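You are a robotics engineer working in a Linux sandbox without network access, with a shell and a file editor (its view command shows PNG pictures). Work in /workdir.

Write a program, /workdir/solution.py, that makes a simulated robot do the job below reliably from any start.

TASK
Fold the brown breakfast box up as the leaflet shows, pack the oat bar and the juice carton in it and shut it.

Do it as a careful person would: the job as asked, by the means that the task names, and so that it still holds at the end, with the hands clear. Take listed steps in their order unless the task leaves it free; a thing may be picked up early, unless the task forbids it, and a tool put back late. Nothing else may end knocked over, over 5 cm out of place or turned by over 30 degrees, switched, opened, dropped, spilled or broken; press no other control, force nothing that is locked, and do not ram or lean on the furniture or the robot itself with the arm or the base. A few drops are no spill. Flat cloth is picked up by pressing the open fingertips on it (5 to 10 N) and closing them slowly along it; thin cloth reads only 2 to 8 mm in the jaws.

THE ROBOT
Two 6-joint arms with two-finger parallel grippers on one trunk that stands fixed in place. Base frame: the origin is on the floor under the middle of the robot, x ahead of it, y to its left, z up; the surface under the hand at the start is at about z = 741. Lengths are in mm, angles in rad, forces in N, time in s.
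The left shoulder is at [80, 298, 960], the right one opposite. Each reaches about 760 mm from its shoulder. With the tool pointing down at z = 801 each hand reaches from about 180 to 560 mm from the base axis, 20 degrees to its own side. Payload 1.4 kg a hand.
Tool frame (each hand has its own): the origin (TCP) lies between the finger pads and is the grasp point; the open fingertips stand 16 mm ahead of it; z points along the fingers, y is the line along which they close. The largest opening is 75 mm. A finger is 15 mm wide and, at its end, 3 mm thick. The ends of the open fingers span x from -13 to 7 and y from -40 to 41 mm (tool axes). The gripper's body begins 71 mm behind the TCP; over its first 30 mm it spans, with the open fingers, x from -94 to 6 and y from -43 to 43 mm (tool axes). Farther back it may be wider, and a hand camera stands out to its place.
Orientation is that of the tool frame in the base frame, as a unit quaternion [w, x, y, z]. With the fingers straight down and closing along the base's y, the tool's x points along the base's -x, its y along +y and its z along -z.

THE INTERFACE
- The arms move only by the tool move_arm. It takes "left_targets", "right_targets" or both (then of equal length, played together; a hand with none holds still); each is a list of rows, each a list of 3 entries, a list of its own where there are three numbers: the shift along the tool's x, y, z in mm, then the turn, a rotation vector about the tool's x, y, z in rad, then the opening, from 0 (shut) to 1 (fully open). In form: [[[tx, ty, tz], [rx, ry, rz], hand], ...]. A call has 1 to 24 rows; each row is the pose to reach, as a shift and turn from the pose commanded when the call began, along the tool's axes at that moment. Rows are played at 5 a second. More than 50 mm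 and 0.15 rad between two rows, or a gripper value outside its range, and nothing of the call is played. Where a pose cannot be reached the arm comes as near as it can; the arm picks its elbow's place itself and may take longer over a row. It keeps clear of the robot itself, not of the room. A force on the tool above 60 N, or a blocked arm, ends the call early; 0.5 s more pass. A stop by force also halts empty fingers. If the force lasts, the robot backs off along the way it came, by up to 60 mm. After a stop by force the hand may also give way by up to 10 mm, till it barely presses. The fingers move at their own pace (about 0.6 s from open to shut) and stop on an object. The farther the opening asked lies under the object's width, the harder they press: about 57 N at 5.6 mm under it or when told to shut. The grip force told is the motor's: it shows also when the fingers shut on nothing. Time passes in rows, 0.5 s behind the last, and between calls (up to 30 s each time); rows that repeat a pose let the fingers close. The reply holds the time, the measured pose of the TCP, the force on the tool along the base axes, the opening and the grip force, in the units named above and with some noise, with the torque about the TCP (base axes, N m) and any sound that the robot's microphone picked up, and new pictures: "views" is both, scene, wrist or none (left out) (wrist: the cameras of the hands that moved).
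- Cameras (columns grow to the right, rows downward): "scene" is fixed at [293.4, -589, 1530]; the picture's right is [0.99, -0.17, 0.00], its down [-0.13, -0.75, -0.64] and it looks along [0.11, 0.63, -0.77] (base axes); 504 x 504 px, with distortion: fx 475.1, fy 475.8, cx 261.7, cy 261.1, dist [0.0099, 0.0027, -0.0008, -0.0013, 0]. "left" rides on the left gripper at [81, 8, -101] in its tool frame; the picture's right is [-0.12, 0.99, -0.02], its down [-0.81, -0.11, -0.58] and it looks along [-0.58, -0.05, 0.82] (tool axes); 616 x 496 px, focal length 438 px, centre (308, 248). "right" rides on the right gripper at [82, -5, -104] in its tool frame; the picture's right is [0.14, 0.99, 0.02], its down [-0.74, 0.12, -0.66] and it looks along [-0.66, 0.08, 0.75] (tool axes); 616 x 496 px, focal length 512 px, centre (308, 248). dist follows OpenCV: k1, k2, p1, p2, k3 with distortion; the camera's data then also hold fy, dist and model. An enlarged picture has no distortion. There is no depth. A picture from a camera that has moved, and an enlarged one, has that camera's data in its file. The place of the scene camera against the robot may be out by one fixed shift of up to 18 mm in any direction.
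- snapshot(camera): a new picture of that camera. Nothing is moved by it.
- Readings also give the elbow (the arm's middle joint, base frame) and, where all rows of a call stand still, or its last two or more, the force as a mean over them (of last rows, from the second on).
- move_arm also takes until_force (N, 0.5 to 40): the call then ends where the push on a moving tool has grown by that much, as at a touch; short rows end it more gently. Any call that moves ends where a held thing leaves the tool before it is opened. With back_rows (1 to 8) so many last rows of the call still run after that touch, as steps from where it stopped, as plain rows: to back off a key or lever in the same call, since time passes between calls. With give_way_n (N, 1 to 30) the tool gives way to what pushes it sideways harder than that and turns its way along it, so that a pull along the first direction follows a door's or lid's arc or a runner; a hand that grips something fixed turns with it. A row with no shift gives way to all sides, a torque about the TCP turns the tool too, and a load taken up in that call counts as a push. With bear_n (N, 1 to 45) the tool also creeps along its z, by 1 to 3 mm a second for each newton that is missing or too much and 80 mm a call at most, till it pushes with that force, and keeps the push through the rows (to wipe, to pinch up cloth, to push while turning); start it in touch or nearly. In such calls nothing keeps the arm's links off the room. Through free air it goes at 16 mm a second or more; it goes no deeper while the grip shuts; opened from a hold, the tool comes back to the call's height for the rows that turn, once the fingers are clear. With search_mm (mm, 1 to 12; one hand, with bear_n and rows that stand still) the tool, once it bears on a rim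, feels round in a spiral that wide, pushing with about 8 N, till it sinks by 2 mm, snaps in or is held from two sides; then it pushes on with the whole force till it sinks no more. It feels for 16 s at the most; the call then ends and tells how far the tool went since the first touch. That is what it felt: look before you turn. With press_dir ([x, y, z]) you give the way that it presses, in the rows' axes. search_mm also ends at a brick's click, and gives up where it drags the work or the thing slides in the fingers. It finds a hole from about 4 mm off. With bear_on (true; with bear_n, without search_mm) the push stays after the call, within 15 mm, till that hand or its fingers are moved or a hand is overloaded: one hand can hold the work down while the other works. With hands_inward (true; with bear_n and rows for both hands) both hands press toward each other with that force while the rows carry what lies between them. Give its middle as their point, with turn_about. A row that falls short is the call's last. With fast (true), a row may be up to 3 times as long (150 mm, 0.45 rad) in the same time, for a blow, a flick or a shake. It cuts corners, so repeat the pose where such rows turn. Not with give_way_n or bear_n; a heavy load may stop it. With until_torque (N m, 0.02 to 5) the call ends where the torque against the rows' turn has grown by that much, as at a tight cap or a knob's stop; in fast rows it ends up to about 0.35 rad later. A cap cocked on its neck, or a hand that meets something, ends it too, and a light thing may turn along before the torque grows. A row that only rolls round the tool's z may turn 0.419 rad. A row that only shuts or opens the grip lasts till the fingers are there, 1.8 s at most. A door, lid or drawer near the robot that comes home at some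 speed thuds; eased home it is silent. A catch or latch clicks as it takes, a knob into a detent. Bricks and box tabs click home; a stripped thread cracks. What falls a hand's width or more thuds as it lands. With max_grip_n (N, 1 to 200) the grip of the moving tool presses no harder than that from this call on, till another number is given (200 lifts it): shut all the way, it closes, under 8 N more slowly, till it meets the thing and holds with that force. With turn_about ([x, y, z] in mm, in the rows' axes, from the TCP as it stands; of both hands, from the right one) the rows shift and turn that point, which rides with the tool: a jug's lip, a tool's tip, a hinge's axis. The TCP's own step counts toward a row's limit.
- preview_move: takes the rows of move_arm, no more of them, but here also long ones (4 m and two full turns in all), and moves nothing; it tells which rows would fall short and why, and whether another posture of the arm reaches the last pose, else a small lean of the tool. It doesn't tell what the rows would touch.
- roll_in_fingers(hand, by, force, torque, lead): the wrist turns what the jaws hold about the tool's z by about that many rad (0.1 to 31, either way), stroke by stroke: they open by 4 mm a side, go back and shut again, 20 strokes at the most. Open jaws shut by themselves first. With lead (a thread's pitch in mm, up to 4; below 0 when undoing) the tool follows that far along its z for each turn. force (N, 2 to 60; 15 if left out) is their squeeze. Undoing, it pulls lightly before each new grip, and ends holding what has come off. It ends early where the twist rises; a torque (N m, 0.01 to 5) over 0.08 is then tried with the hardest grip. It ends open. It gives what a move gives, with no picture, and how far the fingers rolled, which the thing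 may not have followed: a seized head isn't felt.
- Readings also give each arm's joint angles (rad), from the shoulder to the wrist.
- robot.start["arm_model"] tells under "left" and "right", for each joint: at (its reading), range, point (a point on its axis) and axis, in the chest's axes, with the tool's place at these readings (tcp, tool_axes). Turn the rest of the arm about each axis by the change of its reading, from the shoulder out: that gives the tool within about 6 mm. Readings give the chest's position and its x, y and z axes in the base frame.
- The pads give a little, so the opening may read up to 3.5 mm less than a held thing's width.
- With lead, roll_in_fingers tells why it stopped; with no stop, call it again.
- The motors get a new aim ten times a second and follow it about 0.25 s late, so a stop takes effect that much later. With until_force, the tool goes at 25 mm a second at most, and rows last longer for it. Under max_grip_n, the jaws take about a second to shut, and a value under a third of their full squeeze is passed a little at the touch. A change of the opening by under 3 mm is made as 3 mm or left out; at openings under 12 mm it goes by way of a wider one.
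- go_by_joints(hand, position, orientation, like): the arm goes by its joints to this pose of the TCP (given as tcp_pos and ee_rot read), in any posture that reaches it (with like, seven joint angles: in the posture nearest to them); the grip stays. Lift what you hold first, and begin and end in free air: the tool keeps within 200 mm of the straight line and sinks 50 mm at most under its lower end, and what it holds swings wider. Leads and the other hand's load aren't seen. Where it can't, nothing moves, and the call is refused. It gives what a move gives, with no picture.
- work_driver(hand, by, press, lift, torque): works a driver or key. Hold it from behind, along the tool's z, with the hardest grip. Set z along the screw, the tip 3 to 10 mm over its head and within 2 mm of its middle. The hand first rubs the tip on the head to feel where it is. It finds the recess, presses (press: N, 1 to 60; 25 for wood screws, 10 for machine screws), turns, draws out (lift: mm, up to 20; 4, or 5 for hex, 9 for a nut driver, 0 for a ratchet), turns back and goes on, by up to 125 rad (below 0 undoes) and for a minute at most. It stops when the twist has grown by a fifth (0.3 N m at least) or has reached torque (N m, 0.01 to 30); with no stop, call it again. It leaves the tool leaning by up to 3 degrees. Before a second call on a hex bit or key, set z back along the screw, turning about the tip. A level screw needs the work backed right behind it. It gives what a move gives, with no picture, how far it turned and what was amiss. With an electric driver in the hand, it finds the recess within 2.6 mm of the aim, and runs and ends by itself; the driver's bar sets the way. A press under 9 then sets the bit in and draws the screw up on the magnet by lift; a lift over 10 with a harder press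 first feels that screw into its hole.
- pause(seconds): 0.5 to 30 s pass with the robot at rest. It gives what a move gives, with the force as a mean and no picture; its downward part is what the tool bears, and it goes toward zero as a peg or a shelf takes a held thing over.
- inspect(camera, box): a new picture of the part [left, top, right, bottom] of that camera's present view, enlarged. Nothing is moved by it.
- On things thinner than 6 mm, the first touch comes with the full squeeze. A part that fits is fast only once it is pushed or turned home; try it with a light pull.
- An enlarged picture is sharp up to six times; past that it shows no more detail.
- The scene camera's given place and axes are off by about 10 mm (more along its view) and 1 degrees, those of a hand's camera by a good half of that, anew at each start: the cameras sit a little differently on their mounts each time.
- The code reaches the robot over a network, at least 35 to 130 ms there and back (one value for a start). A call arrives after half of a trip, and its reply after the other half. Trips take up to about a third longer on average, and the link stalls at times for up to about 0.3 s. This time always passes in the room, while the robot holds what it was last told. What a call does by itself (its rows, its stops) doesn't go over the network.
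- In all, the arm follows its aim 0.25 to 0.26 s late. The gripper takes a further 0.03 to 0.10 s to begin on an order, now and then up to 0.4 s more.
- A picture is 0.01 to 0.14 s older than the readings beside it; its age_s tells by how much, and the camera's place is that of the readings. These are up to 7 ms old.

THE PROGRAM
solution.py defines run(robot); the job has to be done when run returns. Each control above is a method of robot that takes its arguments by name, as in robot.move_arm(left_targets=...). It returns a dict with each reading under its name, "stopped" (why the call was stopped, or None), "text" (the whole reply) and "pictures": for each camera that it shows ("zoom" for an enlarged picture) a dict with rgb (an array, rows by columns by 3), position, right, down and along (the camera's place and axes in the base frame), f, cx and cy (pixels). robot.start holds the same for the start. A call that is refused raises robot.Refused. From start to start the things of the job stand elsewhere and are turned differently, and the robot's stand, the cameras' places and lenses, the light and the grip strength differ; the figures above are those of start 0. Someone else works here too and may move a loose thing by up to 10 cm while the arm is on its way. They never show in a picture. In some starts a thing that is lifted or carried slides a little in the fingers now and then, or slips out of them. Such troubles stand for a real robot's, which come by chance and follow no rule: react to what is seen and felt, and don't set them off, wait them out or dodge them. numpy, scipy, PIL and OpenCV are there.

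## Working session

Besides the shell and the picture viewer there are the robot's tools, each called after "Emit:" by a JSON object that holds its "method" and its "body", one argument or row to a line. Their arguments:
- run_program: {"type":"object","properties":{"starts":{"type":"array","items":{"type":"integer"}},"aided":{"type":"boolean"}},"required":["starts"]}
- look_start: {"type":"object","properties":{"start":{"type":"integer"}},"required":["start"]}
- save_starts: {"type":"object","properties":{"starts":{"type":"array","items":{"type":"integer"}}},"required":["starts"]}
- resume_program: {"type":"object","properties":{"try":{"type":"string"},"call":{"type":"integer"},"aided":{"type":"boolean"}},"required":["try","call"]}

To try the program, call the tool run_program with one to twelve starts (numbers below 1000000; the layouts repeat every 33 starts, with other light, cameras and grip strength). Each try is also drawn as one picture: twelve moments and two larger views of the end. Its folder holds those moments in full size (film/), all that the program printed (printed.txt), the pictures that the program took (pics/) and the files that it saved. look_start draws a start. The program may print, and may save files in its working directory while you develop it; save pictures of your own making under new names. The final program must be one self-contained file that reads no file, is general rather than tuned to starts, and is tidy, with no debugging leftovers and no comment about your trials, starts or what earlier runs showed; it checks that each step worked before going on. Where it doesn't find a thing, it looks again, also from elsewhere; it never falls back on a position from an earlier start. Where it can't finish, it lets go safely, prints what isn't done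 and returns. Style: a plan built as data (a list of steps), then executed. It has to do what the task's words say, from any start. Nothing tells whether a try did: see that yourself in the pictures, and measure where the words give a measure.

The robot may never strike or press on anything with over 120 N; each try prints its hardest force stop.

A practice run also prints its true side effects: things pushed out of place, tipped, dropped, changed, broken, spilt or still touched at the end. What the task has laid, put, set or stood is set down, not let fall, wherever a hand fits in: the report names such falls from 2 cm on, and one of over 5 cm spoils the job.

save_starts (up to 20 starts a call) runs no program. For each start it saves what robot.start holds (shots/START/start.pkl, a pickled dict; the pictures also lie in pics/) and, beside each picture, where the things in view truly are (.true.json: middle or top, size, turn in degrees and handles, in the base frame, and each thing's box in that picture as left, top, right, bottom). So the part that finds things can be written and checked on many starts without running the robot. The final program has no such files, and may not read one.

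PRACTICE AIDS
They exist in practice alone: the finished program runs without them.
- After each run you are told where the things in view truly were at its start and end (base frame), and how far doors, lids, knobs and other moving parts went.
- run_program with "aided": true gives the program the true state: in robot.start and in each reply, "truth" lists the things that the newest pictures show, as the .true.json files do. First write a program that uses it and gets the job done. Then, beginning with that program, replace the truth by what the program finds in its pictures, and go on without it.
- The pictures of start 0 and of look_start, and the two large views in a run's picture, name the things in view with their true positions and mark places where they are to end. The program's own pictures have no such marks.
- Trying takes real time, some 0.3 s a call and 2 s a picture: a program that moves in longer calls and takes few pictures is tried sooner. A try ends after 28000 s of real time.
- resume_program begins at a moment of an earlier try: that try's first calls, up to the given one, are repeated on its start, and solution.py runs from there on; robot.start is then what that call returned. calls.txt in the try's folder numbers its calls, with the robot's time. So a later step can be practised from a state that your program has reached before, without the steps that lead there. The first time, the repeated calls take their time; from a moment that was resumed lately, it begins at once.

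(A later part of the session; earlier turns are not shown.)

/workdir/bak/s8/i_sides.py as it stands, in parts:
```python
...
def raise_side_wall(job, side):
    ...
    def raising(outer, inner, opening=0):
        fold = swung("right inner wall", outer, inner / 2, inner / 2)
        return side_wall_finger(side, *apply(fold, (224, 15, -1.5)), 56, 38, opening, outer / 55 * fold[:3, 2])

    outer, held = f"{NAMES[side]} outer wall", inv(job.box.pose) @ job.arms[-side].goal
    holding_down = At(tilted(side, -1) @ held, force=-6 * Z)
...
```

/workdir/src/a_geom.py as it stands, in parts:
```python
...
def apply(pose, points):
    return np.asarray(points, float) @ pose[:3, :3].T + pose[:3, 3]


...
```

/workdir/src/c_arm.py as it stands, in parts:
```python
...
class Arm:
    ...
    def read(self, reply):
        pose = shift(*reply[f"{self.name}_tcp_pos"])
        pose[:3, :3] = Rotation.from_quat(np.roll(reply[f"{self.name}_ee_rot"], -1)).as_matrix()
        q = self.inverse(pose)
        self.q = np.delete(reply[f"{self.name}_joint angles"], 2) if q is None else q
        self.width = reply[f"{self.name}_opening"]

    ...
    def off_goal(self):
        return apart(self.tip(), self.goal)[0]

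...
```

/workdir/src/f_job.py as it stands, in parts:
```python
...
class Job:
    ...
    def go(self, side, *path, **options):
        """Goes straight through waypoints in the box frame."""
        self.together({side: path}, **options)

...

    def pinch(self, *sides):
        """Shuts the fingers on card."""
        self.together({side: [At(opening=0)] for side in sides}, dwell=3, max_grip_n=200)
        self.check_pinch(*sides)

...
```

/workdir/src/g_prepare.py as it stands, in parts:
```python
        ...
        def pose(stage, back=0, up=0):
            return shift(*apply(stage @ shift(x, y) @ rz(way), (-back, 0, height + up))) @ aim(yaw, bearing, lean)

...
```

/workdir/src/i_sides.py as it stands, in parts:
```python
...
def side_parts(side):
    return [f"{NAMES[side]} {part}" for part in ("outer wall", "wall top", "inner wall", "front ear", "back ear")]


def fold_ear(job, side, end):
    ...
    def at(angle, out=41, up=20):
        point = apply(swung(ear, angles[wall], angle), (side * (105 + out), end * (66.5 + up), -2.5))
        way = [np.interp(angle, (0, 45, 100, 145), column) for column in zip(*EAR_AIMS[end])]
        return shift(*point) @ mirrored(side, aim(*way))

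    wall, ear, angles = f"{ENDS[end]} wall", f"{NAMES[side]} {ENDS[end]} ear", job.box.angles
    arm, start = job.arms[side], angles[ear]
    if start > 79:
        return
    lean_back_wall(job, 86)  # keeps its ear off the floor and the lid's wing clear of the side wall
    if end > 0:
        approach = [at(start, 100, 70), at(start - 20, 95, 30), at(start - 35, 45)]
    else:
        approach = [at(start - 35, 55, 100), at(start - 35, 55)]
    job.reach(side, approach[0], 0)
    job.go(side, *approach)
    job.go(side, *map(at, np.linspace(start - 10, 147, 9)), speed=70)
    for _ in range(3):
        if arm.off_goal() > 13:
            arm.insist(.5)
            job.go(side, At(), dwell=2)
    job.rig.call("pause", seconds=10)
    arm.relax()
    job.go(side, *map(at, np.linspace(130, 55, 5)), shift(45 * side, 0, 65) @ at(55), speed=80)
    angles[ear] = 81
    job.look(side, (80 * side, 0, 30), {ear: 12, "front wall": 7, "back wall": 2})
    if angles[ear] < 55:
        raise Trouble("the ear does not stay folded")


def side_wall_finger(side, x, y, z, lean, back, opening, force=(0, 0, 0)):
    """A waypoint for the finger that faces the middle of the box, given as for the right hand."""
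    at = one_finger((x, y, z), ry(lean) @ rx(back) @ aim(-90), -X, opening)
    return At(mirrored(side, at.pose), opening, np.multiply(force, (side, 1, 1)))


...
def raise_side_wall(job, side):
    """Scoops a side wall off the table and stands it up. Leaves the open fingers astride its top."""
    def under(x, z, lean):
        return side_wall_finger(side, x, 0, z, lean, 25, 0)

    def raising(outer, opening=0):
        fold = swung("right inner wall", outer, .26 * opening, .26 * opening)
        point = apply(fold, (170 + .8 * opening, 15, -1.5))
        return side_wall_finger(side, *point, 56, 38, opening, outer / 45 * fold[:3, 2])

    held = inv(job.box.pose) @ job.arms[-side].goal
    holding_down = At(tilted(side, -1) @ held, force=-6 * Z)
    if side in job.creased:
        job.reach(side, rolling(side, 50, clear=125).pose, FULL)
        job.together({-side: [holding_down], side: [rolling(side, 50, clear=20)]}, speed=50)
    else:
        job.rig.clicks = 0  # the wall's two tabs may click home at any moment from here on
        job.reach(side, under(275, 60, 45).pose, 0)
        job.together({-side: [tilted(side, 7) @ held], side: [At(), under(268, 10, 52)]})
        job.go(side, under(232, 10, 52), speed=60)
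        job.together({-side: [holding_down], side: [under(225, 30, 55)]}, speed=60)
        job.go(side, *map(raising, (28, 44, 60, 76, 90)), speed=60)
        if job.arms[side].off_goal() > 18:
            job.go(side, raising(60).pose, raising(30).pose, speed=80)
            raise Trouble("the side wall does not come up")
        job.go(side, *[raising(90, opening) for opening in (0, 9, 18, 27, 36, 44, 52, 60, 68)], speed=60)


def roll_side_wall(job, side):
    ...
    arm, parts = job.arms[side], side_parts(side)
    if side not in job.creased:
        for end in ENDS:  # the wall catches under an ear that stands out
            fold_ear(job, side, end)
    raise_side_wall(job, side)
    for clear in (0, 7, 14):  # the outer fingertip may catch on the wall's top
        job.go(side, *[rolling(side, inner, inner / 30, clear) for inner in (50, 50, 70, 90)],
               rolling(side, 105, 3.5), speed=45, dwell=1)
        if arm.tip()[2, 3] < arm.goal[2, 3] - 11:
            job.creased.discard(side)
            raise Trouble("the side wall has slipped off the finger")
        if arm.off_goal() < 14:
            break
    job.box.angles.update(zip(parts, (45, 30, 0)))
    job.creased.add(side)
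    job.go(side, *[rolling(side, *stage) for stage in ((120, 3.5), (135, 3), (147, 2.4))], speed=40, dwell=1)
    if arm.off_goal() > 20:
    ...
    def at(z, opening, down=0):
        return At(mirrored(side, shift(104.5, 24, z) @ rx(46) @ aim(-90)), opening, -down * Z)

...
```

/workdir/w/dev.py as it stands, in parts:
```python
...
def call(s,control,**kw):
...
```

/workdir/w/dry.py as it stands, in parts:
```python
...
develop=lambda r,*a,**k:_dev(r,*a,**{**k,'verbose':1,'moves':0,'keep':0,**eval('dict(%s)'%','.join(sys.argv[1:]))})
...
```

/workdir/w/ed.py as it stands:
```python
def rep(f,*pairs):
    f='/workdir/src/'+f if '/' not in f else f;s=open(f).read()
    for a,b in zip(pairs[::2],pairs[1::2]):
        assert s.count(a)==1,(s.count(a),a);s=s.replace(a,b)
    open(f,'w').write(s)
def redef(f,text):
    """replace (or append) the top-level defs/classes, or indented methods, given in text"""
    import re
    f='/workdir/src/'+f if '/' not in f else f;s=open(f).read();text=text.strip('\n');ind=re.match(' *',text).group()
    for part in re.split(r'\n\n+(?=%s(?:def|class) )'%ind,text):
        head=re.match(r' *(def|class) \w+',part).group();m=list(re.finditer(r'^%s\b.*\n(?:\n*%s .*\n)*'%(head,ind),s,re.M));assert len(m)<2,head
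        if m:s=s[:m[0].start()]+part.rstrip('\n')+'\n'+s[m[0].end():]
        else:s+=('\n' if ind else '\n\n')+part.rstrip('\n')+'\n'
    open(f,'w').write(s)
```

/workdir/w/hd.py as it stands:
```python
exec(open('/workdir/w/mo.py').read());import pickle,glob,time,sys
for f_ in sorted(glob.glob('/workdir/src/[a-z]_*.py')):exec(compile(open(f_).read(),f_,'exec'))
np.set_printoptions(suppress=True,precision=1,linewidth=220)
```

Emit:
{"method": "resume_program", "body": {
  "try": "116_start6",
  "call": 329,
  "aided": true
}}

```text
start 6: the program ran to its end; ended at 899 s after 83 calls; force stops 0; side effects: togo right side is still touched; togo right inner is still touched; picture: runs/117_start6/film.png
truly, at the start (base frame, mm): brown breakfast box middle [405.0, 51.0, 734.0], turned -86.0 degrees; oat bar middle [398.0, 422.0, 742.0], turned -111.0 degrees; brown breakfast box inside top [409.0, 51.0, 735.0], turned -86.0 degrees; juice carton middle [639.0, -189.0, 748.0], turned -176.0 degrees; brown breakfast box left front ear middle [297.0, 179.0, 734.0], turned to -0.0 degrees (shut 90.0, open 0.0); brown breakfast box left outer wall middle [396.0, 194.0, 734.0], turned to 0.0 degrees (shut 90.0, open 0.0); brown breakfast box left wall top middle [393.0, 231.0, 734.0], turned to 0.0 degrees (shut 90.0, open 0.0); brown breakfast box left inner wall middle [391.0, 269.0, 734.0], turned to 0.0 degrees (shut 90.0, open 0.0); brown breakfast box front wall middle [304.0, 45.0, 734.0], turned to 0.0 degrees (shut 90.0, open 0.0); brown breakfast box left back ear middle [496.0, 192.0, 734.0], turned to 0.0 degrees (shut 90.0, open 0.0); brown breakfast box back wall middle [506.0, 57.0, 734.0], turned to -0.0 degrees (shut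 90.0, open 0.0); brown breakfast box right inner wall middle [418.0, -167.0, 734.0], turned to 0.0 degrees (shut 90.0, open 0.0); brown breakfast box right front ear middle [314.0, -90.0, 734.0], turned to -0.0 degrees (shut 90.0, open 0.0); brown breakfast box right outer wall middle [414.0, -92.0, 734.0], turned to 0.0 degrees (shut 90.0, open 0.0); brown breakfast box right wall top middle [416.0, -130.0, 734.0], turned to 0.0 degrees (shut 90.0, open 0.0); brown breakfast box left lid wing middle [598.0, 186.0, 734.0], turned to 0.0 degrees (shut 90.0, open 0.0)
truly, at the end (base frame, mm): brown breakfast box middle [445.0, -7.0, 734.0], turned -93.0 degrees; oat bar middle [594.0, 333.0, 742.0], turned -176.0 degrees; brown breakfast box inside top [449.0, -7.0, 735.0], turned -93.0 degrees; juice carton middle [592.0, -342.0, 748.0], turned -94.0 degrees; brown breakfast box right inner wall middle [439.0, -108.0, 769.0], turned to 92.1 degrees (shut 90.0, open 0.0); brown breakfast box right outer wall middle [439.0, -115.0, 769.0], turned to 90.4 degrees (shut 90.0, open 0.0); brown breakfast box right front ear middle [402.0, -109.0, 768.0], turned to 90.0 degrees (shut 90.0, open 0.0); brown breakfast box right wall top middle [439.0, -111.0, 803.0], turned to 88.3 degrees (shut 90.0, open 0.0); brown breakfast box right back ear middle [477.0, -114.0, 769.0], turned to 90.0 degrees (shut 90.0, open 0.0); brown breakfast box front wall middle [378.0, -3.0, 768.0], turned to 88.4 degrees (shut 90.0, open 0.0); brown breakfast box left lid wing middle [525.0, 112.0, 869.0], turned to 0.0 degrees (shut 90.0, open 0.0); brown breakfast box right lid wing middle [511.0, -134.0, 869.0], turned to 0.0 degrees (shut 90.0, open 0.0); brown breakfast box left wall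 top middle [451.0, 98.0, 803.0], turned to 90.5 degrees (shut 90.0, open 0.0); brown breakfast box back wall middle [513.0, -11.0, 769.0], turned to 87.1 degrees (shut 90.0, open 0.0); brown breakfast box left outer wall middle [451.0, 102.0, 769.0], turned to 89.6 degrees (shut 90.0, open 0.0); brown breakfast box left inner wall middle [451.0, 94.0, 769.0], turned to 88.9 degrees (shut 90.0, open 0.0)
truly, parts that move: brown breakfast box left front ear turns from 90 (shut) to 0 (open) degrees: -0 at the start, -0 to 104 on the way, 89.6 at the end; brown breakfast box left outer wall turns from 90 (shut) to 0 (open) degrees: 0 at the start, 0 to 90.4 on the way, 89.6 at the end; brown breakfast box left wall top turns from 90 (shut) to 0 (open) degrees: 0 at the start, 0 to 98.5 on the way, 90.5 at the end; brown breakfast box left inner wall turns from 90 (shut) to 0 (open) degrees: 0 at the start, -1.6 to 110.1 on the way, 88.9 at the end; brown breakfast box front wall turns from 90 (shut) to 0 (open) degrees: 0 at the start, 0 to 88.4 on the way, 88.4 at the end; brown breakfast box left back ear turns from 90 (shut) to 0 (open) degrees: 0 at the start, 0 to 137.4 on the way, 89.6 at the end; brown breakfast box back wall turns from 90 (shut) to 0 (open) degrees: -0 at the start, -0 to 87.1 on the way, 87.1 at the end; brown breakfast box right inner wall turns from 90 (shut) to 0 (open) degrees: 0 at the start, 0 to 93.8 on the way, 92.1 at the end
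done 156s
```

```bash
cd /workdir && w/lg | grep -v '^ s ' | cut -c1-110 | head -50
```

```text
117_start6
== 329: 15 roll the left side wall over its ears
331 r [109 -6 33] e[2.5 0.2 1.3] f[-1.2 2.1 -3.6] w8.6 | l [-268 0 10] e[1.4 -9.6 -4.7] f[0.5 1.9 0.6] w0.0
332 l [-232 0 10] e[2. -4.1 -1.1] f[-0.4 0.7 0.7] w0.0
 lbe=81.4 lfe=88.1 liw=-1.6 low=0.2 lwt=22.5 box at [4.9 0.5 7.8] -0.5
336 r [105 -6 33] e[-2. 0.8 0.2] f[0.6 -1.5 -3.4] w8.9 | l [-225 0 30] e[-0.5 0.2 -0.3] f[-0.1 -0.1 0.5] w0.0
337 l [-164 15 28] e[-17.2 0.6 -10.3] f[7.1 3.3 0.4] w0.0
 lbe=81.3 lfe=88.1 liw=2.1 low=7.6 lwt=53.4 box at [3.8 2.9 -1.2] -1.5
341 l [-155 15 42] e[-15.1 8.6 -3.3] f[5. 0.2 1.1] w0.0
 lbe=81.3 lfe=88.1 liw=1.5 low=25.3 lwt=45.7 box at [6. 5.2 -1.2] -2.7
345 l [-142 15 53] e[-9.6 9.3 7.4] f[5.2 1.2 -1. ] w0.0
 lbe=84.0 lfe=88.1 liw=1.5 low=48.6 lwt=44.3 box at [6.2 5.2 -1.2] -2.7
349 l [-126 15 61] e[-0.3 8.6 13.1] f[2. -0.4 -1. ] w0.0
 lbe=87.4 lfe=88.1 liw=1.5 low=71.4 lwt=40.1 box at [6.2 5.2 -1.2] -2.7
353 l [-111 15 63] e[3.6 7.9 14.3] f[0.5 -1.3 -1. ] w0.0
 lbe=89.2 lfe=89.3 liw=1.5 low=86.6 lwt=36.0 box at [6.2 5.2 -1.2] -2.7
357 l [-111 15 63] e[3.7 8. 14.3] f[0.3 -1.5 -0.9] w0.0
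 lbe=89.2 lfe=89.3 liw=1.5 low=86.7 lwt=35.8 box at [6.2 5.2 -1.2] -2.7
361 l [-114 15 67] e[3.4 5.9 9.6] f[0.6 -1.2 -1. ] w10.0
 lbe=89.2 lfe=89.3 liw=1.4 low=87.0 lwt=35.5 box at [6.2 5.2 -1.2] -2.7
365 l [-116 15 71] e[4.3 3.2 5.2] f[-0.4 -1.5 -0. ] w18.1
 lbe=89.3 lfe=89.4 liw=1.4 low=87.0 lwt=35.5 box at [6.2 5.2 -1.2] -2.7
369 l [-116 15 74] e[3.8 0.7 1.8] f[0.1 -1. -0.4] w27.0
 lbe=89.2 lfe=89.3 liw=1.4 low=86.7 lwt=35.5 box at [6. 5.2 -1.2] -2.7
373 l [-115 15 77] e[4.9 -2.8 -0.3] f[-0.3 -0.7 -0.4] w36.2
 lbe=89.2 lfe=89.3 liw=1.4 low=86.2 lwt=35.5 box at [6. 5.2 -1.2] -2.7
377 l [-114 15 80] e[3.5 -3.9 -2.7] f[0.4 -0.2 -0.4] w44.0
 lbe=89.1 lfe=89.3 liw=1.4 low=86.0 lwt=35.6 box at [6. 5.2 -1.2] -2.7
381 l [-111 15 81] e[1.9 -4.2 -5.1] f[0.6 -0.2 -0.2] w52.1
 lbe=89.2 lfe=89.3 liw=1.4 low=86.7 lwt=35.6 box at [6. 5.2 -1.2] -2.7
385 l [-108 15 83] e[1.5 -5.2 -6. ] f[0.6 -0.1 0. ] w59.9
 lbe=89.4 lfe=89.4 liw=1.4 low=88.1 lwt=35.7 box at [6. 5.2 -1.2] -2.7
389 l [-104 15 83] e[1.1 -6. -7. ] f[0.6 -0.1 0. ] w68.0
 lbe=89.5 lfe=89.5 liw=1.7 low=89.3 lwt=37.0 box at [6. 5.2 -1.2] -2.7
393 l [-85 15 52] e[5.6 -6.8 -3.5] f[-0.4 0.2 -2.3] w61.0
394 l [-92 15 32] e[4.2 -3.6 -0.1] f[0.9 1.5 -3.9] w33.5
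395 l [-104 15 17] e[8.7 -1.4 5.6] f[-1.5 0.8 -2.1] w18.6
396 l [-104 15 17] e[5.5 -6.2 -1.8] f[-1. 1.4 -2.3] w13.0
397 l [-105 24 21] e[3.1 -3.5 0.3] f[-0.5 0.8 -8.4] w20.0
398 l [-105 24 21] e[6.9 -2.8 1. ] f[-0.9 0.7 -14.3] w10.0
399 l [-105 24 21] e[7.5 -2.7 0.7] f[-1.1 0.4 -13.7] w13.8
400 l [-105 24 21] e[7. -2.9 0.9] f[-0.9 1. -14.5] w10.0
401 l [-105 24 21] e[7.6 -2.6 0.8] f[-1. 0.7 -14.1] w13.8
402 l [-105 24 21] e[6.5 -3.9 -0.2] f[-0.9 1. -16.5] w10.0
403 l [-105 24 21] e[8.3 -4.2 0.1] f[-0.9 1.7 -17.5] w13.8
404 l [-105 24 21] e[6.5 -3.7 -0.1] f[-0.8 1.2 -16.9] w9.7
405 l [-105 24 21] e[7.5 -3.7 -0.1] f[-1. 1.1 -16.6] w13.2
406 l [-105 24 21] e[6.2 -4.2 -1.5] f[-1. 0.8 -20.5] w8.9
 !! 407 ['heard: click, click']
407 l [-105 24 21] e[6.9 -4.1 -2.8] f[-1.4 -0.2 -19.2] w13.5
```

```bash
cd /workdir && cp /tmp/i_sides_v1.py src/i_sides.py && cat > /tmp/e3.py <<'EOF'
exec(open('/workdir/w/ed.py').read())
rep('i_sides.py','''        return side_wall_finger(side, *apply(fold, (224, 15, -1.5)), 56, 38, opening, outer / 55 * fold[:3, 2])

''','''        point = apply(fold, (170 + .8 * opening if limp else 224, 15, -1.5))
        return side_wall_finger(side, *point, 56, 38, opening, outer / 55 * fold[:3, 2])

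    limp = sum(job.box.angles[name] for name in side_parts(side)[1:3]) > 10  # a bent top passes no push on
''','''        if job.arms[side].off_goal() > 18:
''','''        if side * job.miss(side)[0] > 16:
''','''arm.tip()[2, 3] < arm.goal[2, 3] - 11''','''job.miss(side)[2] < -10''',
'''np.linspace(start - 10, 147, 9)), speed=70)''','''np.linspace(start - 10, 147, 9)), At(force=2 * Y * (end > 0)), speed=70)''',
'''            job.go(side, At(), dwell=2)
    job.rig.call("pause", seconds=10)''','''            job.go(side, pressing, dwell=2)
    job.rig.call("pause", seconds=10)''',
'''At(force=2 * Y * (end > 0)), speed=70)''','''pressing, speed=70, dwell=2)''',
'''    if end > 0:
        approach = [at(start, 100, 70), at(start - 20, 95, 30), at(start - 35, 45)]
    else:
        approach = [at(start - 35, 55, 100), at(start - 35, 55)]
''','''    if end > 0:
        approach, pressing = [at(start, 100, 70), at(start - 20, 95, 30), at(start - 35, 45)], At(force=1.5 * Y)
    else:
        approach, pressing = [at(start - 35, 55, 100), at(start - 35, 55)], At()
''','''        if arm.off_goal() > 13:
''','''        if end * job.miss(side)[1] < -8:
''')
rep('f_job.py','''    def pinch(self, *sides):''','''    def miss(self, side):
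        """Where a hand is, from its goal, along the box's axes."""
        arm = self.arms[side]
        return (arm.tip() - arm.goal)[:3, 3] @ self.box.pose[:3, :3]

    def pinch(self, *sides):''')
EOF
python /tmp/e3.py; sed -n 14,50p src/i_sides.py
cat > w/build.py <<'EOF'
import glob,re
s=''.join(open(f).read() for f in sorted(glob.glob('/workdir/src/[a-z]_*.py')))
s=re.sub(r'^ +angs\(job.*\n','',s,flags=re.M)
open('/workdir/final.py','w').write(s);compile(s,'final.py','exec');print(len(s.splitlines()),'lines')
EOF
sed -i '/^ *angs(job/d' src/k_lid.py; python w/build.py
cat > solution.py <<'EOF'
exec(open('/workdir/w/dev.py').read())
def run(robot):develop(robot)
EOF
timeout 300 python w/dry.py 2>&1 | tail -5
```

```text
def fold_ear(job, side, end):
    """Sweeps an ear far into the box with the shut fingers, so that it springs back to about square."""
    def at(angle, out=41, up=20):
        point = apply(swung(ear, angles[wall], angle), (side * (105 + out), end * (66.5 + up), -2.5))
        way = [np.interp(angle, (0, 45, 100, 145), column) for column in zip(*EAR_AIMS[end])]
        return shift(*point) @ mirrored(side, aim(*way))

    wall, ear, angles = f"{ENDS[end]} wall", f"{NAMES[side]} {ENDS[end]} ear", job.box.angles
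    arm, start = job.arms[side], angles[ear]
    if start > 79:
        return
    lean_back_wall(job, 86)  # keeps its ear off the floor and the lid's wing clear of the side wall
    if end > 0:
        approach, pressing = [at(start, 100, 70), at(start - 20, 95, 30), at(start - 35, 45)], At(force=1.5 * Y)
    else:
        approach, pressing = [at(start - 35, 55, 100), at(start - 35, 55)], At()
    job.reach(side, approach[0], 0)
    job.go(side, *approach)
    job.go(side, *map(at, np.linspace(start - 10, 147, 9)), pressing, speed=70, dwell=2)
    for _ in range(3):
        if end * job.miss(side)[1] < -8:
            arm.insist(.5)
            job.go(side, pressing, dwell=2)
    job.rig.call("pause", seconds=10)
    arm.relax()
    job.go(side, *map(at, np.linspace(130, 55, 5)), shift(45 * side, 0, 65) @ at(55), speed=80)
    angles[ear] = 81
    job.look(side, (80 * side, 0, 30), {ear: 12, "front wall": 7, "back wall": 2})
    if angles[ear] < 55:
        raise Trouble("the ear does not stay folded")


def side_wall_finger(side, x, y, z, lean, back, opening, force=(0, 0, 0)):
    """A waypoint for the finger that faces the middle of the box, given as for the right hand."""
    at = one_finger((x, y, z), ry(lean) @ rx(back) @ aim(-90), -X, opening)
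    return At(mirrored(side, at.pose), opening, np.multiply(force, (side, 1, 1)))
2088 lines
  gap 486 r ['press_lid:158'] lid:-4f10@0.9 flap:2f14@1.0
  gap 488 r ['press_lid:160'] lid:-4f10@0.2 flap:3f14@0.1
   # 496 0.82/1180 moved [-0.  -0.4  0.4] 0.0  lid=90
== 496: end
done 87s
```

Emit:
{"method": "run_program", "body": {
  "starts": [33,35,36,37,39,40,41,42,43,12,49,51],
  "aided": true
}}

```text
start 33: the program ran to its end; ended at 1208 s after 510 calls; force stops 0; side effects: none; picture: runs/118_start33/film.png
truly, at the start (base frame, mm): brown breakfast box middle [417.0, 68.0, 742.0], turned -146.0 degrees; oat bar middle [366.0, -306.0, 750.0], turned 132.0 degrees; brown breakfast box inside top [420.0, 65.0, 744.0], turned -146.0 degrees; juice carton middle [366.0, 344.0, 756.0], turned 84.0 degrees; brown breakfast box front wall middle [361.0, 152.0, 742.0], turned to 0.0 degrees (shut 90.0, open 0.0); brown breakfast box left front ear middle [474.0, 226.0, 742.0], turned to -0.0 degrees (shut 90.0, open 0.0); brown breakfast box right inner wall middle [236.0, -53.0, 742.0], turned to 0.0 degrees (shut 90.0, open 0.0); brown breakfast box right wall top middle [267.0, -32.0, 742.0], turned to 0.0 degrees (shut 90.0, open 0.0); brown breakfast box right front ear middle [250.0, 76.0, 742.0], turned to -0.0 degrees (shut 90.0, open 0.0); brown breakfast box right outer wall middle [299.0, -11.0, 742.0], turned to 0.0 degrees (shut 90.0, open 0.0); brown breakfast box right back ear middle [361.0, -90.0, 742.0], turned to 0.0 degrees (shut 90.0, open 0.0); brown breakfast box left outer wall middle [536.0, 148.0, 742.0], turned to 0.0 degrees (shut 90.0, open 0.0); brown breakfast box left wall top middle [568.0, 169.0,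 742.0], turned to 0.0 degrees (shut 90.0, open 0.0); brown breakfast box right lid wing middle [427.0, -168.0, 742.0], turned to 0.0 degrees (shut 90.0, open 0.0); brown breakfast box left inner wall middle [599.0, 189.0, 742.0], turned to 0.0 degrees (shut 90.0, open 0.0); brown breakfast box back wall middle [474.0, -16.0, 742.0], turned to -0.0 degrees (shut 90.0, open 0.0)
truly, at the end (base frame, mm): brown breakfast box right wall top middle [448.0, -105.0, 811.0], turned to 87.4 degrees (shut 90.0, open 0.0); brown breakfast box left wall top middle [443.0, 106.0, 811.0], turned to 86.0 degrees (shut 90.0, open 0.0); brown breakfast box right lid wing middle [448.0, -97.0, 783.0], turned to 89.1 degrees (shut 90.0, open 0.0); brown breakfast box left lid wing middle [443.0, 98.0, 783.0], turned to 89.1 degrees (shut 90.0, open 0.0); brown breakfast box right inner wall middle [448.0, -101.0, 777.0], turned to 92.0 degrees (shut 90.0, open 0.0); brown breakfast box right outer wall middle [448.0, -108.0, 777.0], turned to 89.6 degrees (shut 90.0, open 0.0); brown breakfast box left inner wall middle [443.0, 102.0, 778.0], turned to 93.4 degrees (shut 90.0, open 0.0); brown breakfast box left outer wall middle [442.0, 109.0, 777.0], turned to 89.6 degrees (shut 90.0, open 0.0); brown breakfast box lid middle [446.0, 0.0, 809.0], turned to 91.1 degrees (shut 90.0, open 0.0); brown breakfast box front wall middle [378.0, -1.0, 776.0], turned to 89.4 degrees (shut 90.0, open 0.0); brown breakfast box tuck flap middle [381.0, -1.0, 775.0], turned to 88.6 degrees (shut 90.0, open 0.0); brown breakfast box back wall middle [511.0, 2.0, 777.0], turned to 91.0 degrees (shut 90.0, open 0.0); leaflet middle [801.0, 103.0, 873.0], turned -86.0 degrees
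truly, parts that move: brown breakfast box front wall turns from 90 (shut) to 0 (open) degrees: 0 at the start, -1.7 to 158.9 on the way, 89.4 at the end; brown breakfast box left front ear turns from 90 (shut) to 0 (open) degrees: -0 at the start, -63.1 to 145.1 on the way, 89.6 at the end; brown breakfast box right inner wall turns from 90 (shut) to 0 (open) degrees: 0 at the start, 0 to 108.1 on the way, 92 at the end; brown breakfast box right wall top turns from 90 (shut) to 0 (open) degrees: 0 at the start, 0 to 97.6 on the way, 87.4 at the end; brown breakfast box right front ear turns from 90 (shut) to 0 (open) degrees: -0 at the start, -63.1 to 141.7 on the way, 89.6 at the end; brown breakfast box right outer wall turns from 90 (shut) to 0 (open) degrees: 0 at the start, -1.2 to 90.4 on the way, 89.6 at the end; brown breakfast box right back ear turns from 90 (shut) to 0 (open) degrees: 0 at the start, 0 to 158.8 on the way, 89.6 at the end; brown breakfast box left outer wall turns from 90 (shut) to 0 (open) degrees: 0 at the start, -1.1 to 90.4 on the way, 89.6 at the end
done 1977s

start 35: the program ran to its end; ended at 1611 s after 650 calls; force stops 0; side effects: none; picture: runs/118_start35/film.png
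truly, at the start (base frame, mm): brown breakfast box middle [425.0, 88.0, 751.0], turned -68.0 degrees; oat bar middle [495.0, 384.0, 758.0], turned -23.0 degrees; brown breakfast box inside top [429.0, 89.0, 752.0], turned -68.0 degrees; juice carton middle [586.0, -228.0, 763.0], turned -35.0 degrees; brown breakfast box left front ear middle [283.0, 176.0, 751.0], turned to -0.0 degrees (shut 90.0, open 0.0); brown breakfast box left outer wall middle [373.0, 221.0, 751.0], turned to 0.0 degrees (shut 90.0, open 0.0); brown breakfast box front wall middle [332.0, 51.0, 751.0], turned to 0.0 degrees (shut 90.0, open 0.0); brown breakfast box left wall top middle [359.0, 256.0, 751.0], turned to 0.0 degrees (shut 90.0, open 0.0); brown breakfast box left inner wall middle [345.0, 290.0, 751.0], turned to 0.0 degrees (shut 90.0, open 0.0); brown breakfast box left back ear middle [468.0, 250.0, 751.0], turned to 0.0 degrees (shut 90.0, open 0.0); brown breakfast box back wall middle [519.0, 125.0, 751.0], turned to -0.0 degrees (shut 90.0, open 0.0); brown breakfast box right front ear middle [382.0, -75.0, 751.0], turned to -0.0 degrees (shut 90.0, open 0.0); brown breakfast box right outer wall middle [478.0, -45.0, 751.0], turned to 0.0 degrees (shut 90.0, open 0.0); brown breakfast box left lid wing middle [567.0, 276.0, 751.0], turned to 0.0 degrees (shut 90.0, open 0.0); brown breakfast box right wall top middle [492.0, -81.0, 751.0], turned to 0.0 degrees (shut 90.0, open 0.0); brown breakfast box right back ear middle [568.0, -1.0, 751.0], turned to 0.0 degrees (shut 90.0, open 0.0)
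truly, at the end (base frame, mm): brown breakfast box middle [450.0, 1.0, 751.0], turned -85.0 degrees; oat bar middle [433.0, 38.0, 761.0], turned -49.0 degrees; juice carton middle [413.0, -41.0, 766.0], turned 5.0 degrees; brown breakfast box right wall top middle [459.0, -104.0, 819.0], turned to 93.7 degrees (shut 90.0, open 0.0); brown breakfast box left wall top middle [440.0, 106.0, 820.0], turned to 87.1 degrees (shut 90.0, open 0.0); brown breakfast box right lid wing middle [455.0, -97.0, 806.0], turned to 88.9 degrees (shut 90.0, open 0.0); brown breakfast box left lid wing middle [438.0, 98.0, 806.0], turned to 88.9 degrees (shut 90.0, open 0.0); brown breakfast box lid middle [452.0, 1.0, 831.0], turned to 79.5 degrees (shut 90.0, open 0.0); brown breakfast box right outer wall middle [459.0, -107.0, 785.0], turned to 89.6 degrees (shut 90.0, open 0.0); brown breakfast box right inner wall middle [459.0, -100.0, 785.0], turned to 85.7 degrees (shut 90.0, open 0.0); brown breakfast box left inner wall middle [441.0, 102.0, 786.0], turned to 92.3 degrees (shut 90.0, open 0.0); brown breakfast box left outer wall middle [440.0, 109.0, 785.0], turned to 89.6 degrees (shut 90.0, open 0.0); brown breakfast box tuck flap middle [387.0, -5.0, 812.0], turned to 97.9 degrees (shut 90.0, open 0.0); brown breakfast box front wall middle [383.0, -5.0, 785.0], turned to 89.2 degrees (shut 90.0, open 0.0); brown breakfast box back wall middle [516.0, 7.0, 785.0], turned to 90.2 degrees (shut 90.0, open 0.0)
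truly, parts that move: brown breakfast box left front ear turns from 90 (shut) to 0 (open) degrees: -0 at the start, -37.9 to 143.7 on the way, 89.6 at the end; brown breakfast box left outer wall turns from 90 (shut) to 0 (open) degrees: 0 at the start, -1.5 to 90.4 on the way, 89.6 at the end; brown breakfast box front wall turns from 90 (shut) to 0 (open) degrees: 0 at the start, -1.6 to 151.4 on the way, 89.2 at the end; brown breakfast box left wall top turns from 90 (shut) to 0 (open) degrees: 0 at the start, -0.7 to 99.3 on the way, 87.1 at the end; brown breakfast box left inner wall turns from 90 (shut) to 0 (open) degrees: 0 at the start, 0 to 109.9 on the way, 92.3 at the end; brown breakfast box left back ear turns from 90 (shut) to 0 (open) degrees: 0 at the start, -2.1 to 140.1 on the way, 89.6 at the end; brown breakfast box back wall turns from 90 (shut) to 0 (open) degrees: -0 at the start, -0 to 96 on the way, 90.2 at the end; brown breakfast box right front ear turns from 90 (shut) to 0 (open) degrees: -0 at the start, -38.4 to 140.7 on the way, 89.6 at the end
Could not raise the front wall (attempt 1): stopped in row 21 (right hand): the held thing left the tool; the commanded pose is now the measured one.
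Could not fold the wings into the box (attempt 1): the wings are not between the side walls.
Could not press the lid shut (attempt 1): the lid does not stay shut.
Could not press the lid shut (attempt 2): the lid does not stay shut.
Could not press the lid shut (attempt 3): the lid does not stay shut.
TROUBLE 650 could not press the lid shut ['carry_out:45']

start 36: the program ran to its end; ended at 1338 s after 560 calls; force stops 0; side effects: none; picture: runs/118_start36/film.png
truly, at the start (base frame, mm): brown breakfast box middle [419.0, 154.0, 743.0], turned -139.0 degrees; oat bar middle [500.0, 467.0, 750.0], turned 9.0 degrees; brown breakfast box inside top [421.0, 151.0, 744.0], turned -139.0 degrees; juice carton middle [577.0, -194.0, 758.0], turned -145.0 degrees; brown breakfast box left front ear middle [455.0, 318.0, 743.0], turned to -0.0 degrees (shut 90.0, open 0.0); brown breakfast box right lid wing middle [458.0, -79.0, 743.0], turned to 0.0 degrees (shut 90.0, open 0.0); brown breakfast box front wall middle [353.0, 230.0, 743.0], turned to 0.0 degrees (shut 90.0, open 0.0); brown breakfast box right back ear middle [382.0, -10.0, 743.0], turned to 0.0 degrees (shut 90.0, open 0.0)
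truly, at the end (base frame, mm): brown breakfast box left wall top middle [434.0, 113.0, 812.0], turned to 82.4 degrees (shut 90.0, open 0.0); brown breakfast box right wall top middle [443.0, -97.0, 812.0], turned to 85.6 degrees (shut 90.0, open 0.0); brown breakfast box left lid wing middle [434.0, 105.0, 784.0], turned to 89.2 degrees (shut 90.0, open 0.0); brown breakfast box left inner wall middle [434.0, 109.0, 779.0], turned to 96.9 degrees (shut 90.0, open 0.0); brown breakfast box left outer wall middle [434.0, 116.0, 778.0], turned to 89.6 degrees (shut 90.0, open 0.0); brown breakfast box lid middle [439.0, 8.0, 810.0], turned to 91.0 degrees (shut 90.0, open 0.0); brown breakfast box right lid wing middle [443.0, -89.0, 784.0], turned to 89.1 degrees (shut 90.0, open 0.0); brown breakfast box right front ear middle [406.0, -99.0, 777.0], turned to 89.6 degrees (shut 90.0, open 0.0); brown breakfast box right inner wall middle [443.0, -93.0, 779.0], turned to 93.8 degrees (shut 90.0, open 0.0); brown breakfast box right outer wall middle [443.0, -100.0, 778.0], turned to 89.6 degrees (shut 90.0, open 0.0); brown breakfast box front wall middle [371.0, 5.0, 777.0], turned to 89.3 degrees (shut 90.0, open 0.0); brown breakfast box tuck flap middle [374.0, 5.0, 776.0], turned to 88.7 degrees (shut 90.0, open 0.0); brown breakfast box back wall middle [504.0, 11.0, 778.0], turned to 91.1 degrees (shut 90.0, open 0.0)
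truly, parts that move: brown breakfast box left front ear turns from 90 (shut) to 0 (open) degrees: -0 at the start, -76.7 to 142.3 on the way, 89.6 at the end; brown breakfast box right lid wing turns from 90 (shut) to 0 (open) degrees: 0 at the start, 0 to 92.2 on the way, 89.1 at the end; brown breakfast box front wall turns from 90 (shut) to 0 (open) degrees: 0 at the start, -0.1 to 162 on the way, 89.3 at the end; brown breakfast box right back ear turns from 90 (shut) to 0 (open) degrees: 0 at the start, 0 to 149.9 on the way, 89.6 at the end; brown breakfast box right front ear turns from 90 (shut) to 0 (open) degrees: -0 at the start, -76.7 to 139.9 on the way, 89.6 at the end; brown breakfast box left outer wall turns from 90 (shut) to 0 (open) degrees: 0 at the start, -0.9 to 90.4 on the way, 89.6 at the end; brown breakfast box left wall top turns from 90 (shut) to 0 (open) degrees: 0 at the start, -0.1 to 98.5 on the way, 82.4 at the end; brown breakfast box left inner wall turns from 90 (shut) to 0 (open) degrees: 0 at the start, 0 to 109 on the way, 96.9 at the end
done 2079s

start 37: the program ran to its end; ended at 1292 s after 524 calls; force stops 0; side effects: togo juice broken; picture: runs/118_start37/film.png
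truly, at the start (base frame, mm): brown breakfast box middle [322.0, -91.0, 738.0], turned -95.0 degrees; oat bar middle [503.0, 266.0, 745.0], turned 84.0 degrees; brown breakfast box inside top [326.0, -91.0, 739.0], turned -95.0 degrees; juice carton middle [341.0, -416.0, 752.0], turned -1.0 degrees; brown breakfast box right outer wall middle [311.0, -234.0, 738.0], turned to 0.0 degrees (shut 90.0, open 0.0); brown breakfast box right wall top middle [308.0, -271.0, 738.0], turned to 0.0 degrees (shut 90.0, open 0.0); brown breakfast box right back ear middle [411.0, -234.0, 738.0], turned to 0.0 degrees (shut 90.0, open 0.0); brown breakfast box right inner wall middle [305.0, -309.0, 738.0], turned to 0.0 degrees (shut 90.0, open 0.0); brown breakfast box right front ear middle [212.0, -218.0, 738.0], turned to -0.0 degrees (shut 90.0, open 0.0); brown breakfast box back wall middle [423.0, -99.0, 738.0], turned to -0.0 degrees (shut 90.0, open 0.0); brown breakfast box front wall middle [221.0, -83.0, 738.0], turned to 0.0 degrees (shut 90.0, open 0.0); brown breakfast box right lid wing middle [513.0, -230.0, 738.0], turned to 0.0 degrees (shut 90.0, open 0.0); brown breakfast box lid middle [522.0, -107.0, 738.0], turned to -0.0 degrees (shut 90.0, open 0.0); brown breakfast box left outer wall middle [333.0, 51.0, 738.0], turned to 0.0 degrees (shut 90.0, open 0.0); brown breakfast box left back ear middle [432.0, 36.0, 738.0], turned to 0.0 degrees (shut 90.0, open 0.0); brown breakfast box left front ear middle [233.0, 51.0, 738.0], turned to -0.0 degrees (shut 90.0, open 0.0)
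truly, at the end (base frame, mm): brown breakfast box left wall top middle [422.0, 78.0, 807.0], turned to 94.8 degrees (shut 90.0, open 0.0); brown breakfast box right wall top middle [434.0, -132.0, 807.0], turned to 83.5 degrees (shut 90.0, open 0.0); brown breakfast box left lid wing middle [422.0, 70.0, 779.0], turned to 89.1 degrees (shut 90.0, open 0.0); brown breakfast box left outer wall middle [422.0, 81.0, 773.0], turned to 89.6 degrees (shut 90.0, open 0.0); brown breakfast box right lid wing middle [434.0, -124.0, 779.0], turned to 89.1 degrees (shut 90.0, open 0.0); brown breakfast box left inner wall middle [422.0, 74.0, 772.0], turned to 84.6 degrees (shut 90.0, open 0.0); brown breakfast box right inner wall middle [434.0, -128.0, 774.0], turned to 95.9 degrees (shut 90.0, open 0.0); brown breakfast box right outer wall middle [434.0, -136.0, 773.0], turned to 89.6 degrees (shut 90.0, open 0.0); brown breakfast box lid middle [428.0, -27.0, 805.0], turned to 91.0 degrees (shut 90.0, open 0.0); brown breakfast box front wall middle [361.0, -31.0, 772.0], turned to 89.3 degrees (shut 90.0, open 0.0); brown breakfast box tuck flap middle [364.0, -31.0, 771.0], turned to 88.7 degrees (shut 90.0, open 0.0); brown breakfast box back wall middle [494.0, -23.0, 773.0], turned to 91.1 degrees (shut 90.0, open 0.0); leaflet middle [784.0, 5.0, 869.0], turned -90.0 degrees
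truly, parts that move: brown breakfast box right outer wall turns from 90 (shut) to 0 (open) degrees: 0 at the start, -2.3 to 90.4 on the way, 89.6 at the end; brown breakfast box right wall top turns from 90 (shut) to 0 (open) degrees: 0 at the start, 0 to 90.2 on the way, 83.5 at the end; brown breakfast box right back ear turns from 90 (shut) to 0 (open) degrees: 0 at the start, 0 to 145.7 on the way, 89.6 at the end; brown breakfast box right inner wall turns from 90 (shut) to 0 (open) degrees: 0 at the start, 0 to 110.3 on the way, 95.9 at the end; brown breakfast box right front ear turns from 90 (shut) to 0 (open) degrees: -0 at the start, -76.5 to 142.9 on the way, 89.6 at the end; brown breakfast box back wall turns from 90 (shut) to 0 (open) degrees: -0 at the start, -0.1 to 95.5 on the way, 91.1 at the end; brown breakfast box front wall turns from 90 (shut) to 0 (open) degrees: 0 at the start, -1.1 to 161.9 on the way, 89.3 at the end; brown breakfast box right lid wing turns from 90 (shut) to 0 (open) degrees: 0 at the start, 0 to 95.2 on the way, 89.1 at the end
done 2068s

start 39: the program ran to its end; ended at 1235 s after 513 calls; force stops 0; side effects: none; picture: runs/118_start39/film.png
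truly, at the start (base frame, mm): brown breakfast box middle [405.0, 51.0, 734.0], turned -86.0 degrees; oat bar middle [398.0, 422.0, 742.0], turned -111.0 degrees; brown breakfast box inside top [409.0, 51.0, 735.0], turned -86.0 degrees; juice carton middle [639.0, -189.0, 748.0], turned -176.0 degrees; brown breakfast box left front ear middle [297.0, 179.0, 734.0], turned to -0.0 degrees (shut 90.0, open 0.0); brown breakfast box left wall top middle [393.0, 232.0, 734.0], turned to 0.0 degrees (shut 90.0, open 0.0); brown breakfast box left inner wall middle [391.0, 269.0, 734.0], turned to 0.0 degrees (shut 90.0, open 0.0); brown breakfast box left outer wall middle [396.0, 194.0, 734.0], turned to 0.0 degrees (shut 90.0, open 0.0); brown breakfast box left back ear middle [496.0, 192.0, 734.0], turned to 0.0 degrees (shut 90.0, open 0.0); brown breakfast box front wall middle [304.0, 45.0, 734.0], turned to 0.0 degrees (shut 90.0, open 0.0); brown breakfast box right inner wall middle [418.0, -167.0, 734.0], turned to 0.0 degrees (shut 90.0, open 0.0); brown breakfast box back wall middle [506.0, 57.0, 734.0], turned to -0.0 degrees (shut 90.0, open 0.0); brown breakfast box left lid wing middle [598.0, 186.0, 734.0], turned to 0.0 degrees (shut 90.0, open 0.0); brown breakfast box right wall top middle [416.0, -129.0, 734.0], turned to 0.0 degrees (shut 90.0, open 0.0); brown breakfast box right front ear middle [314.0, -90.0, 734.0], turned to -0.0 degrees (shut 90.0, open 0.0); brown breakfast box lid middle [605.0, 64.0, 734.0], turned to 0.0 degrees (shut 90.0, open 0.0)
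truly, at the end (base frame, mm): brown breakfast box right wall top middle [458.0, -98.0, 803.0], turned to 83.4 degrees (shut 90.0, open 0.0); brown breakfast box left wall top middle [452.0, 112.0, 803.0], turned to 85.1 degrees (shut 90.0, open 0.0); brown breakfast box right lid wing middle [457.0, -90.0, 777.0], turned to 89.1 degrees (shut 90.0, open 0.0); brown breakfast box right inner wall middle [458.0, -94.0, 770.0], turned to 96.0 degrees (shut 90.0, open 0.0); brown breakfast box right outer wall middle [459.0, -101.0, 769.0], turned to 89.6 degrees (shut 90.0, open 0.0); brown breakfast box lid middle [455.0, 7.0, 803.0], turned to 89.1 degrees (shut 90.0, open 0.0); brown breakfast box left lid wing middle [451.0, 105.0, 777.0], turned to 89.1 degrees (shut 90.0, open 0.0); brown breakfast box left inner wall middle [452.0, 109.0, 770.0], turned to 94.3 degrees (shut 90.0, open 0.0); brown breakfast box left outer wall middle [452.0, 116.0, 769.0], turned to 89.6 degrees (shut 90.0, open 0.0); brown breakfast box tuck flap middle [391.0, 5.0, 771.0], turned to 90.5 degrees (shut 90.0, open 0.0); brown breakfast box front wall middle [388.0, 5.0, 768.0], turned to 89.2 degrees (shut 90.0, open 0.0); brown breakfast box back wall middle [521.0, 9.0, 769.0], turned to 91.1 degrees (shut 90.0, open 0.0); leaflet middle [849.0, 74.0, 865.0], turned -87.0 degrees
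truly, parts that move: brown breakfast box left front ear turns from 90 (shut) to 0 (open) degrees: -0 at the start, -76.2 to 145.2 on the way, 89.6 at the end; brown breakfast box left wall top turns from 90 (shut) to 0 (open) degrees: 0 at the start, -0.1 to 98 on the way, 85.1 at the end; brown breakfast box left inner wall turns from 90 (shut) to 0 (open) degrees: 0 at the start, 0 to 107 on the way, 94.3 at the end; brown breakfast box left outer wall turns from 90 (shut) to 0 (open) degrees: 0 at the start, -0.7 to 90.4 on the way, 89.6 at the end; brown breakfast box left back ear turns from 90 (shut) to 0 (open) degrees: 0 at the start, -1.5 to 143.3 on the way, 89.6 at the end; brown breakfast box front wall turns from 90 (shut) to 0 (open) degrees: 0 at the start, -0.4 to 161.8 on the way, 89.2 at the end; brown breakfast box right inner wall turns from 90 (shut) to 0 (open) degrees: 0 at the start, 0 to 109.6 on the way, 96 at the end; brown breakfast box back wall turns from 90 (shut) to 0 (open) degrees: -0 at the start, -0 to 95.1 on the way, 91.1 at the end
done 2042s

start 40: the program ran to its end; ended at 1227 s after 515 calls; force stops 0; side effects: none; picture: runs/118_start40/film.png
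truly, at the start (base frame, mm): brown breakfast box middle [358.0, 55.0, 732.0], turned -47.0 degrees; oat bar middle [328.0, 465.0, 740.0], turned 43.0 degrees; brown breakfast box inside top [361.0, 58.0, 734.0], turned -47.0 degrees; juice carton middle [452.0, -329.0, 746.0], turned 37.0 degrees; brown breakfast box left back ear middle [340.0, 222.0, 732.0], turned to 0.0 degrees (shut 90.0, open 0.0); brown breakfast box left lid wing middle [423.0, 282.0, 732.0], turned to 0.0 degrees (shut 90.0, open 0.0); brown breakfast box left outer wall middle [261.0, 160.0, 732.0], turned to 0.0 degrees (shut 90.0, open 0.0); brown breakfast box left wall top middle [236.0, 188.0, 732.0], turned to 0.0 degrees (shut 90.0, open 0.0); brown breakfast box left inner wall middle [211.0, 215.0, 732.0], turned to 0.0 degrees (shut 90.0, open 0.0); brown breakfast box back wall middle [433.0, 123.0, 732.0], turned to -0.0 degrees (shut 90.0, open 0.0); brown breakfast box lid middle [506.0, 191.0, 732.0], turned to -0.0 degrees (shut 90.0, open 0.0); brown breakfast box left front ear middle [194.0, 87.0, 732.0], turned to -0.0 degrees (shut 90.0, open 0.0); brown breakfast box tuck flap middle [576.0, 256.0, 732.0], turned to -0.0 degrees (shut 90.0, open 0.0); brown breakfast box front wall middle [284.0, -13.0, 732.0], turned to 0.0 degrees (shut 90.0, open 0.0); brown breakfast box right lid wing middle [590.0, 101.0, 732.0], turned to 0.0 degrees (shut 90.0, open 0.0); brown breakfast box right back ear middle [523.0, 23.0, 732.0], turned to 0.0 degrees (shut 90.0, open 0.0)
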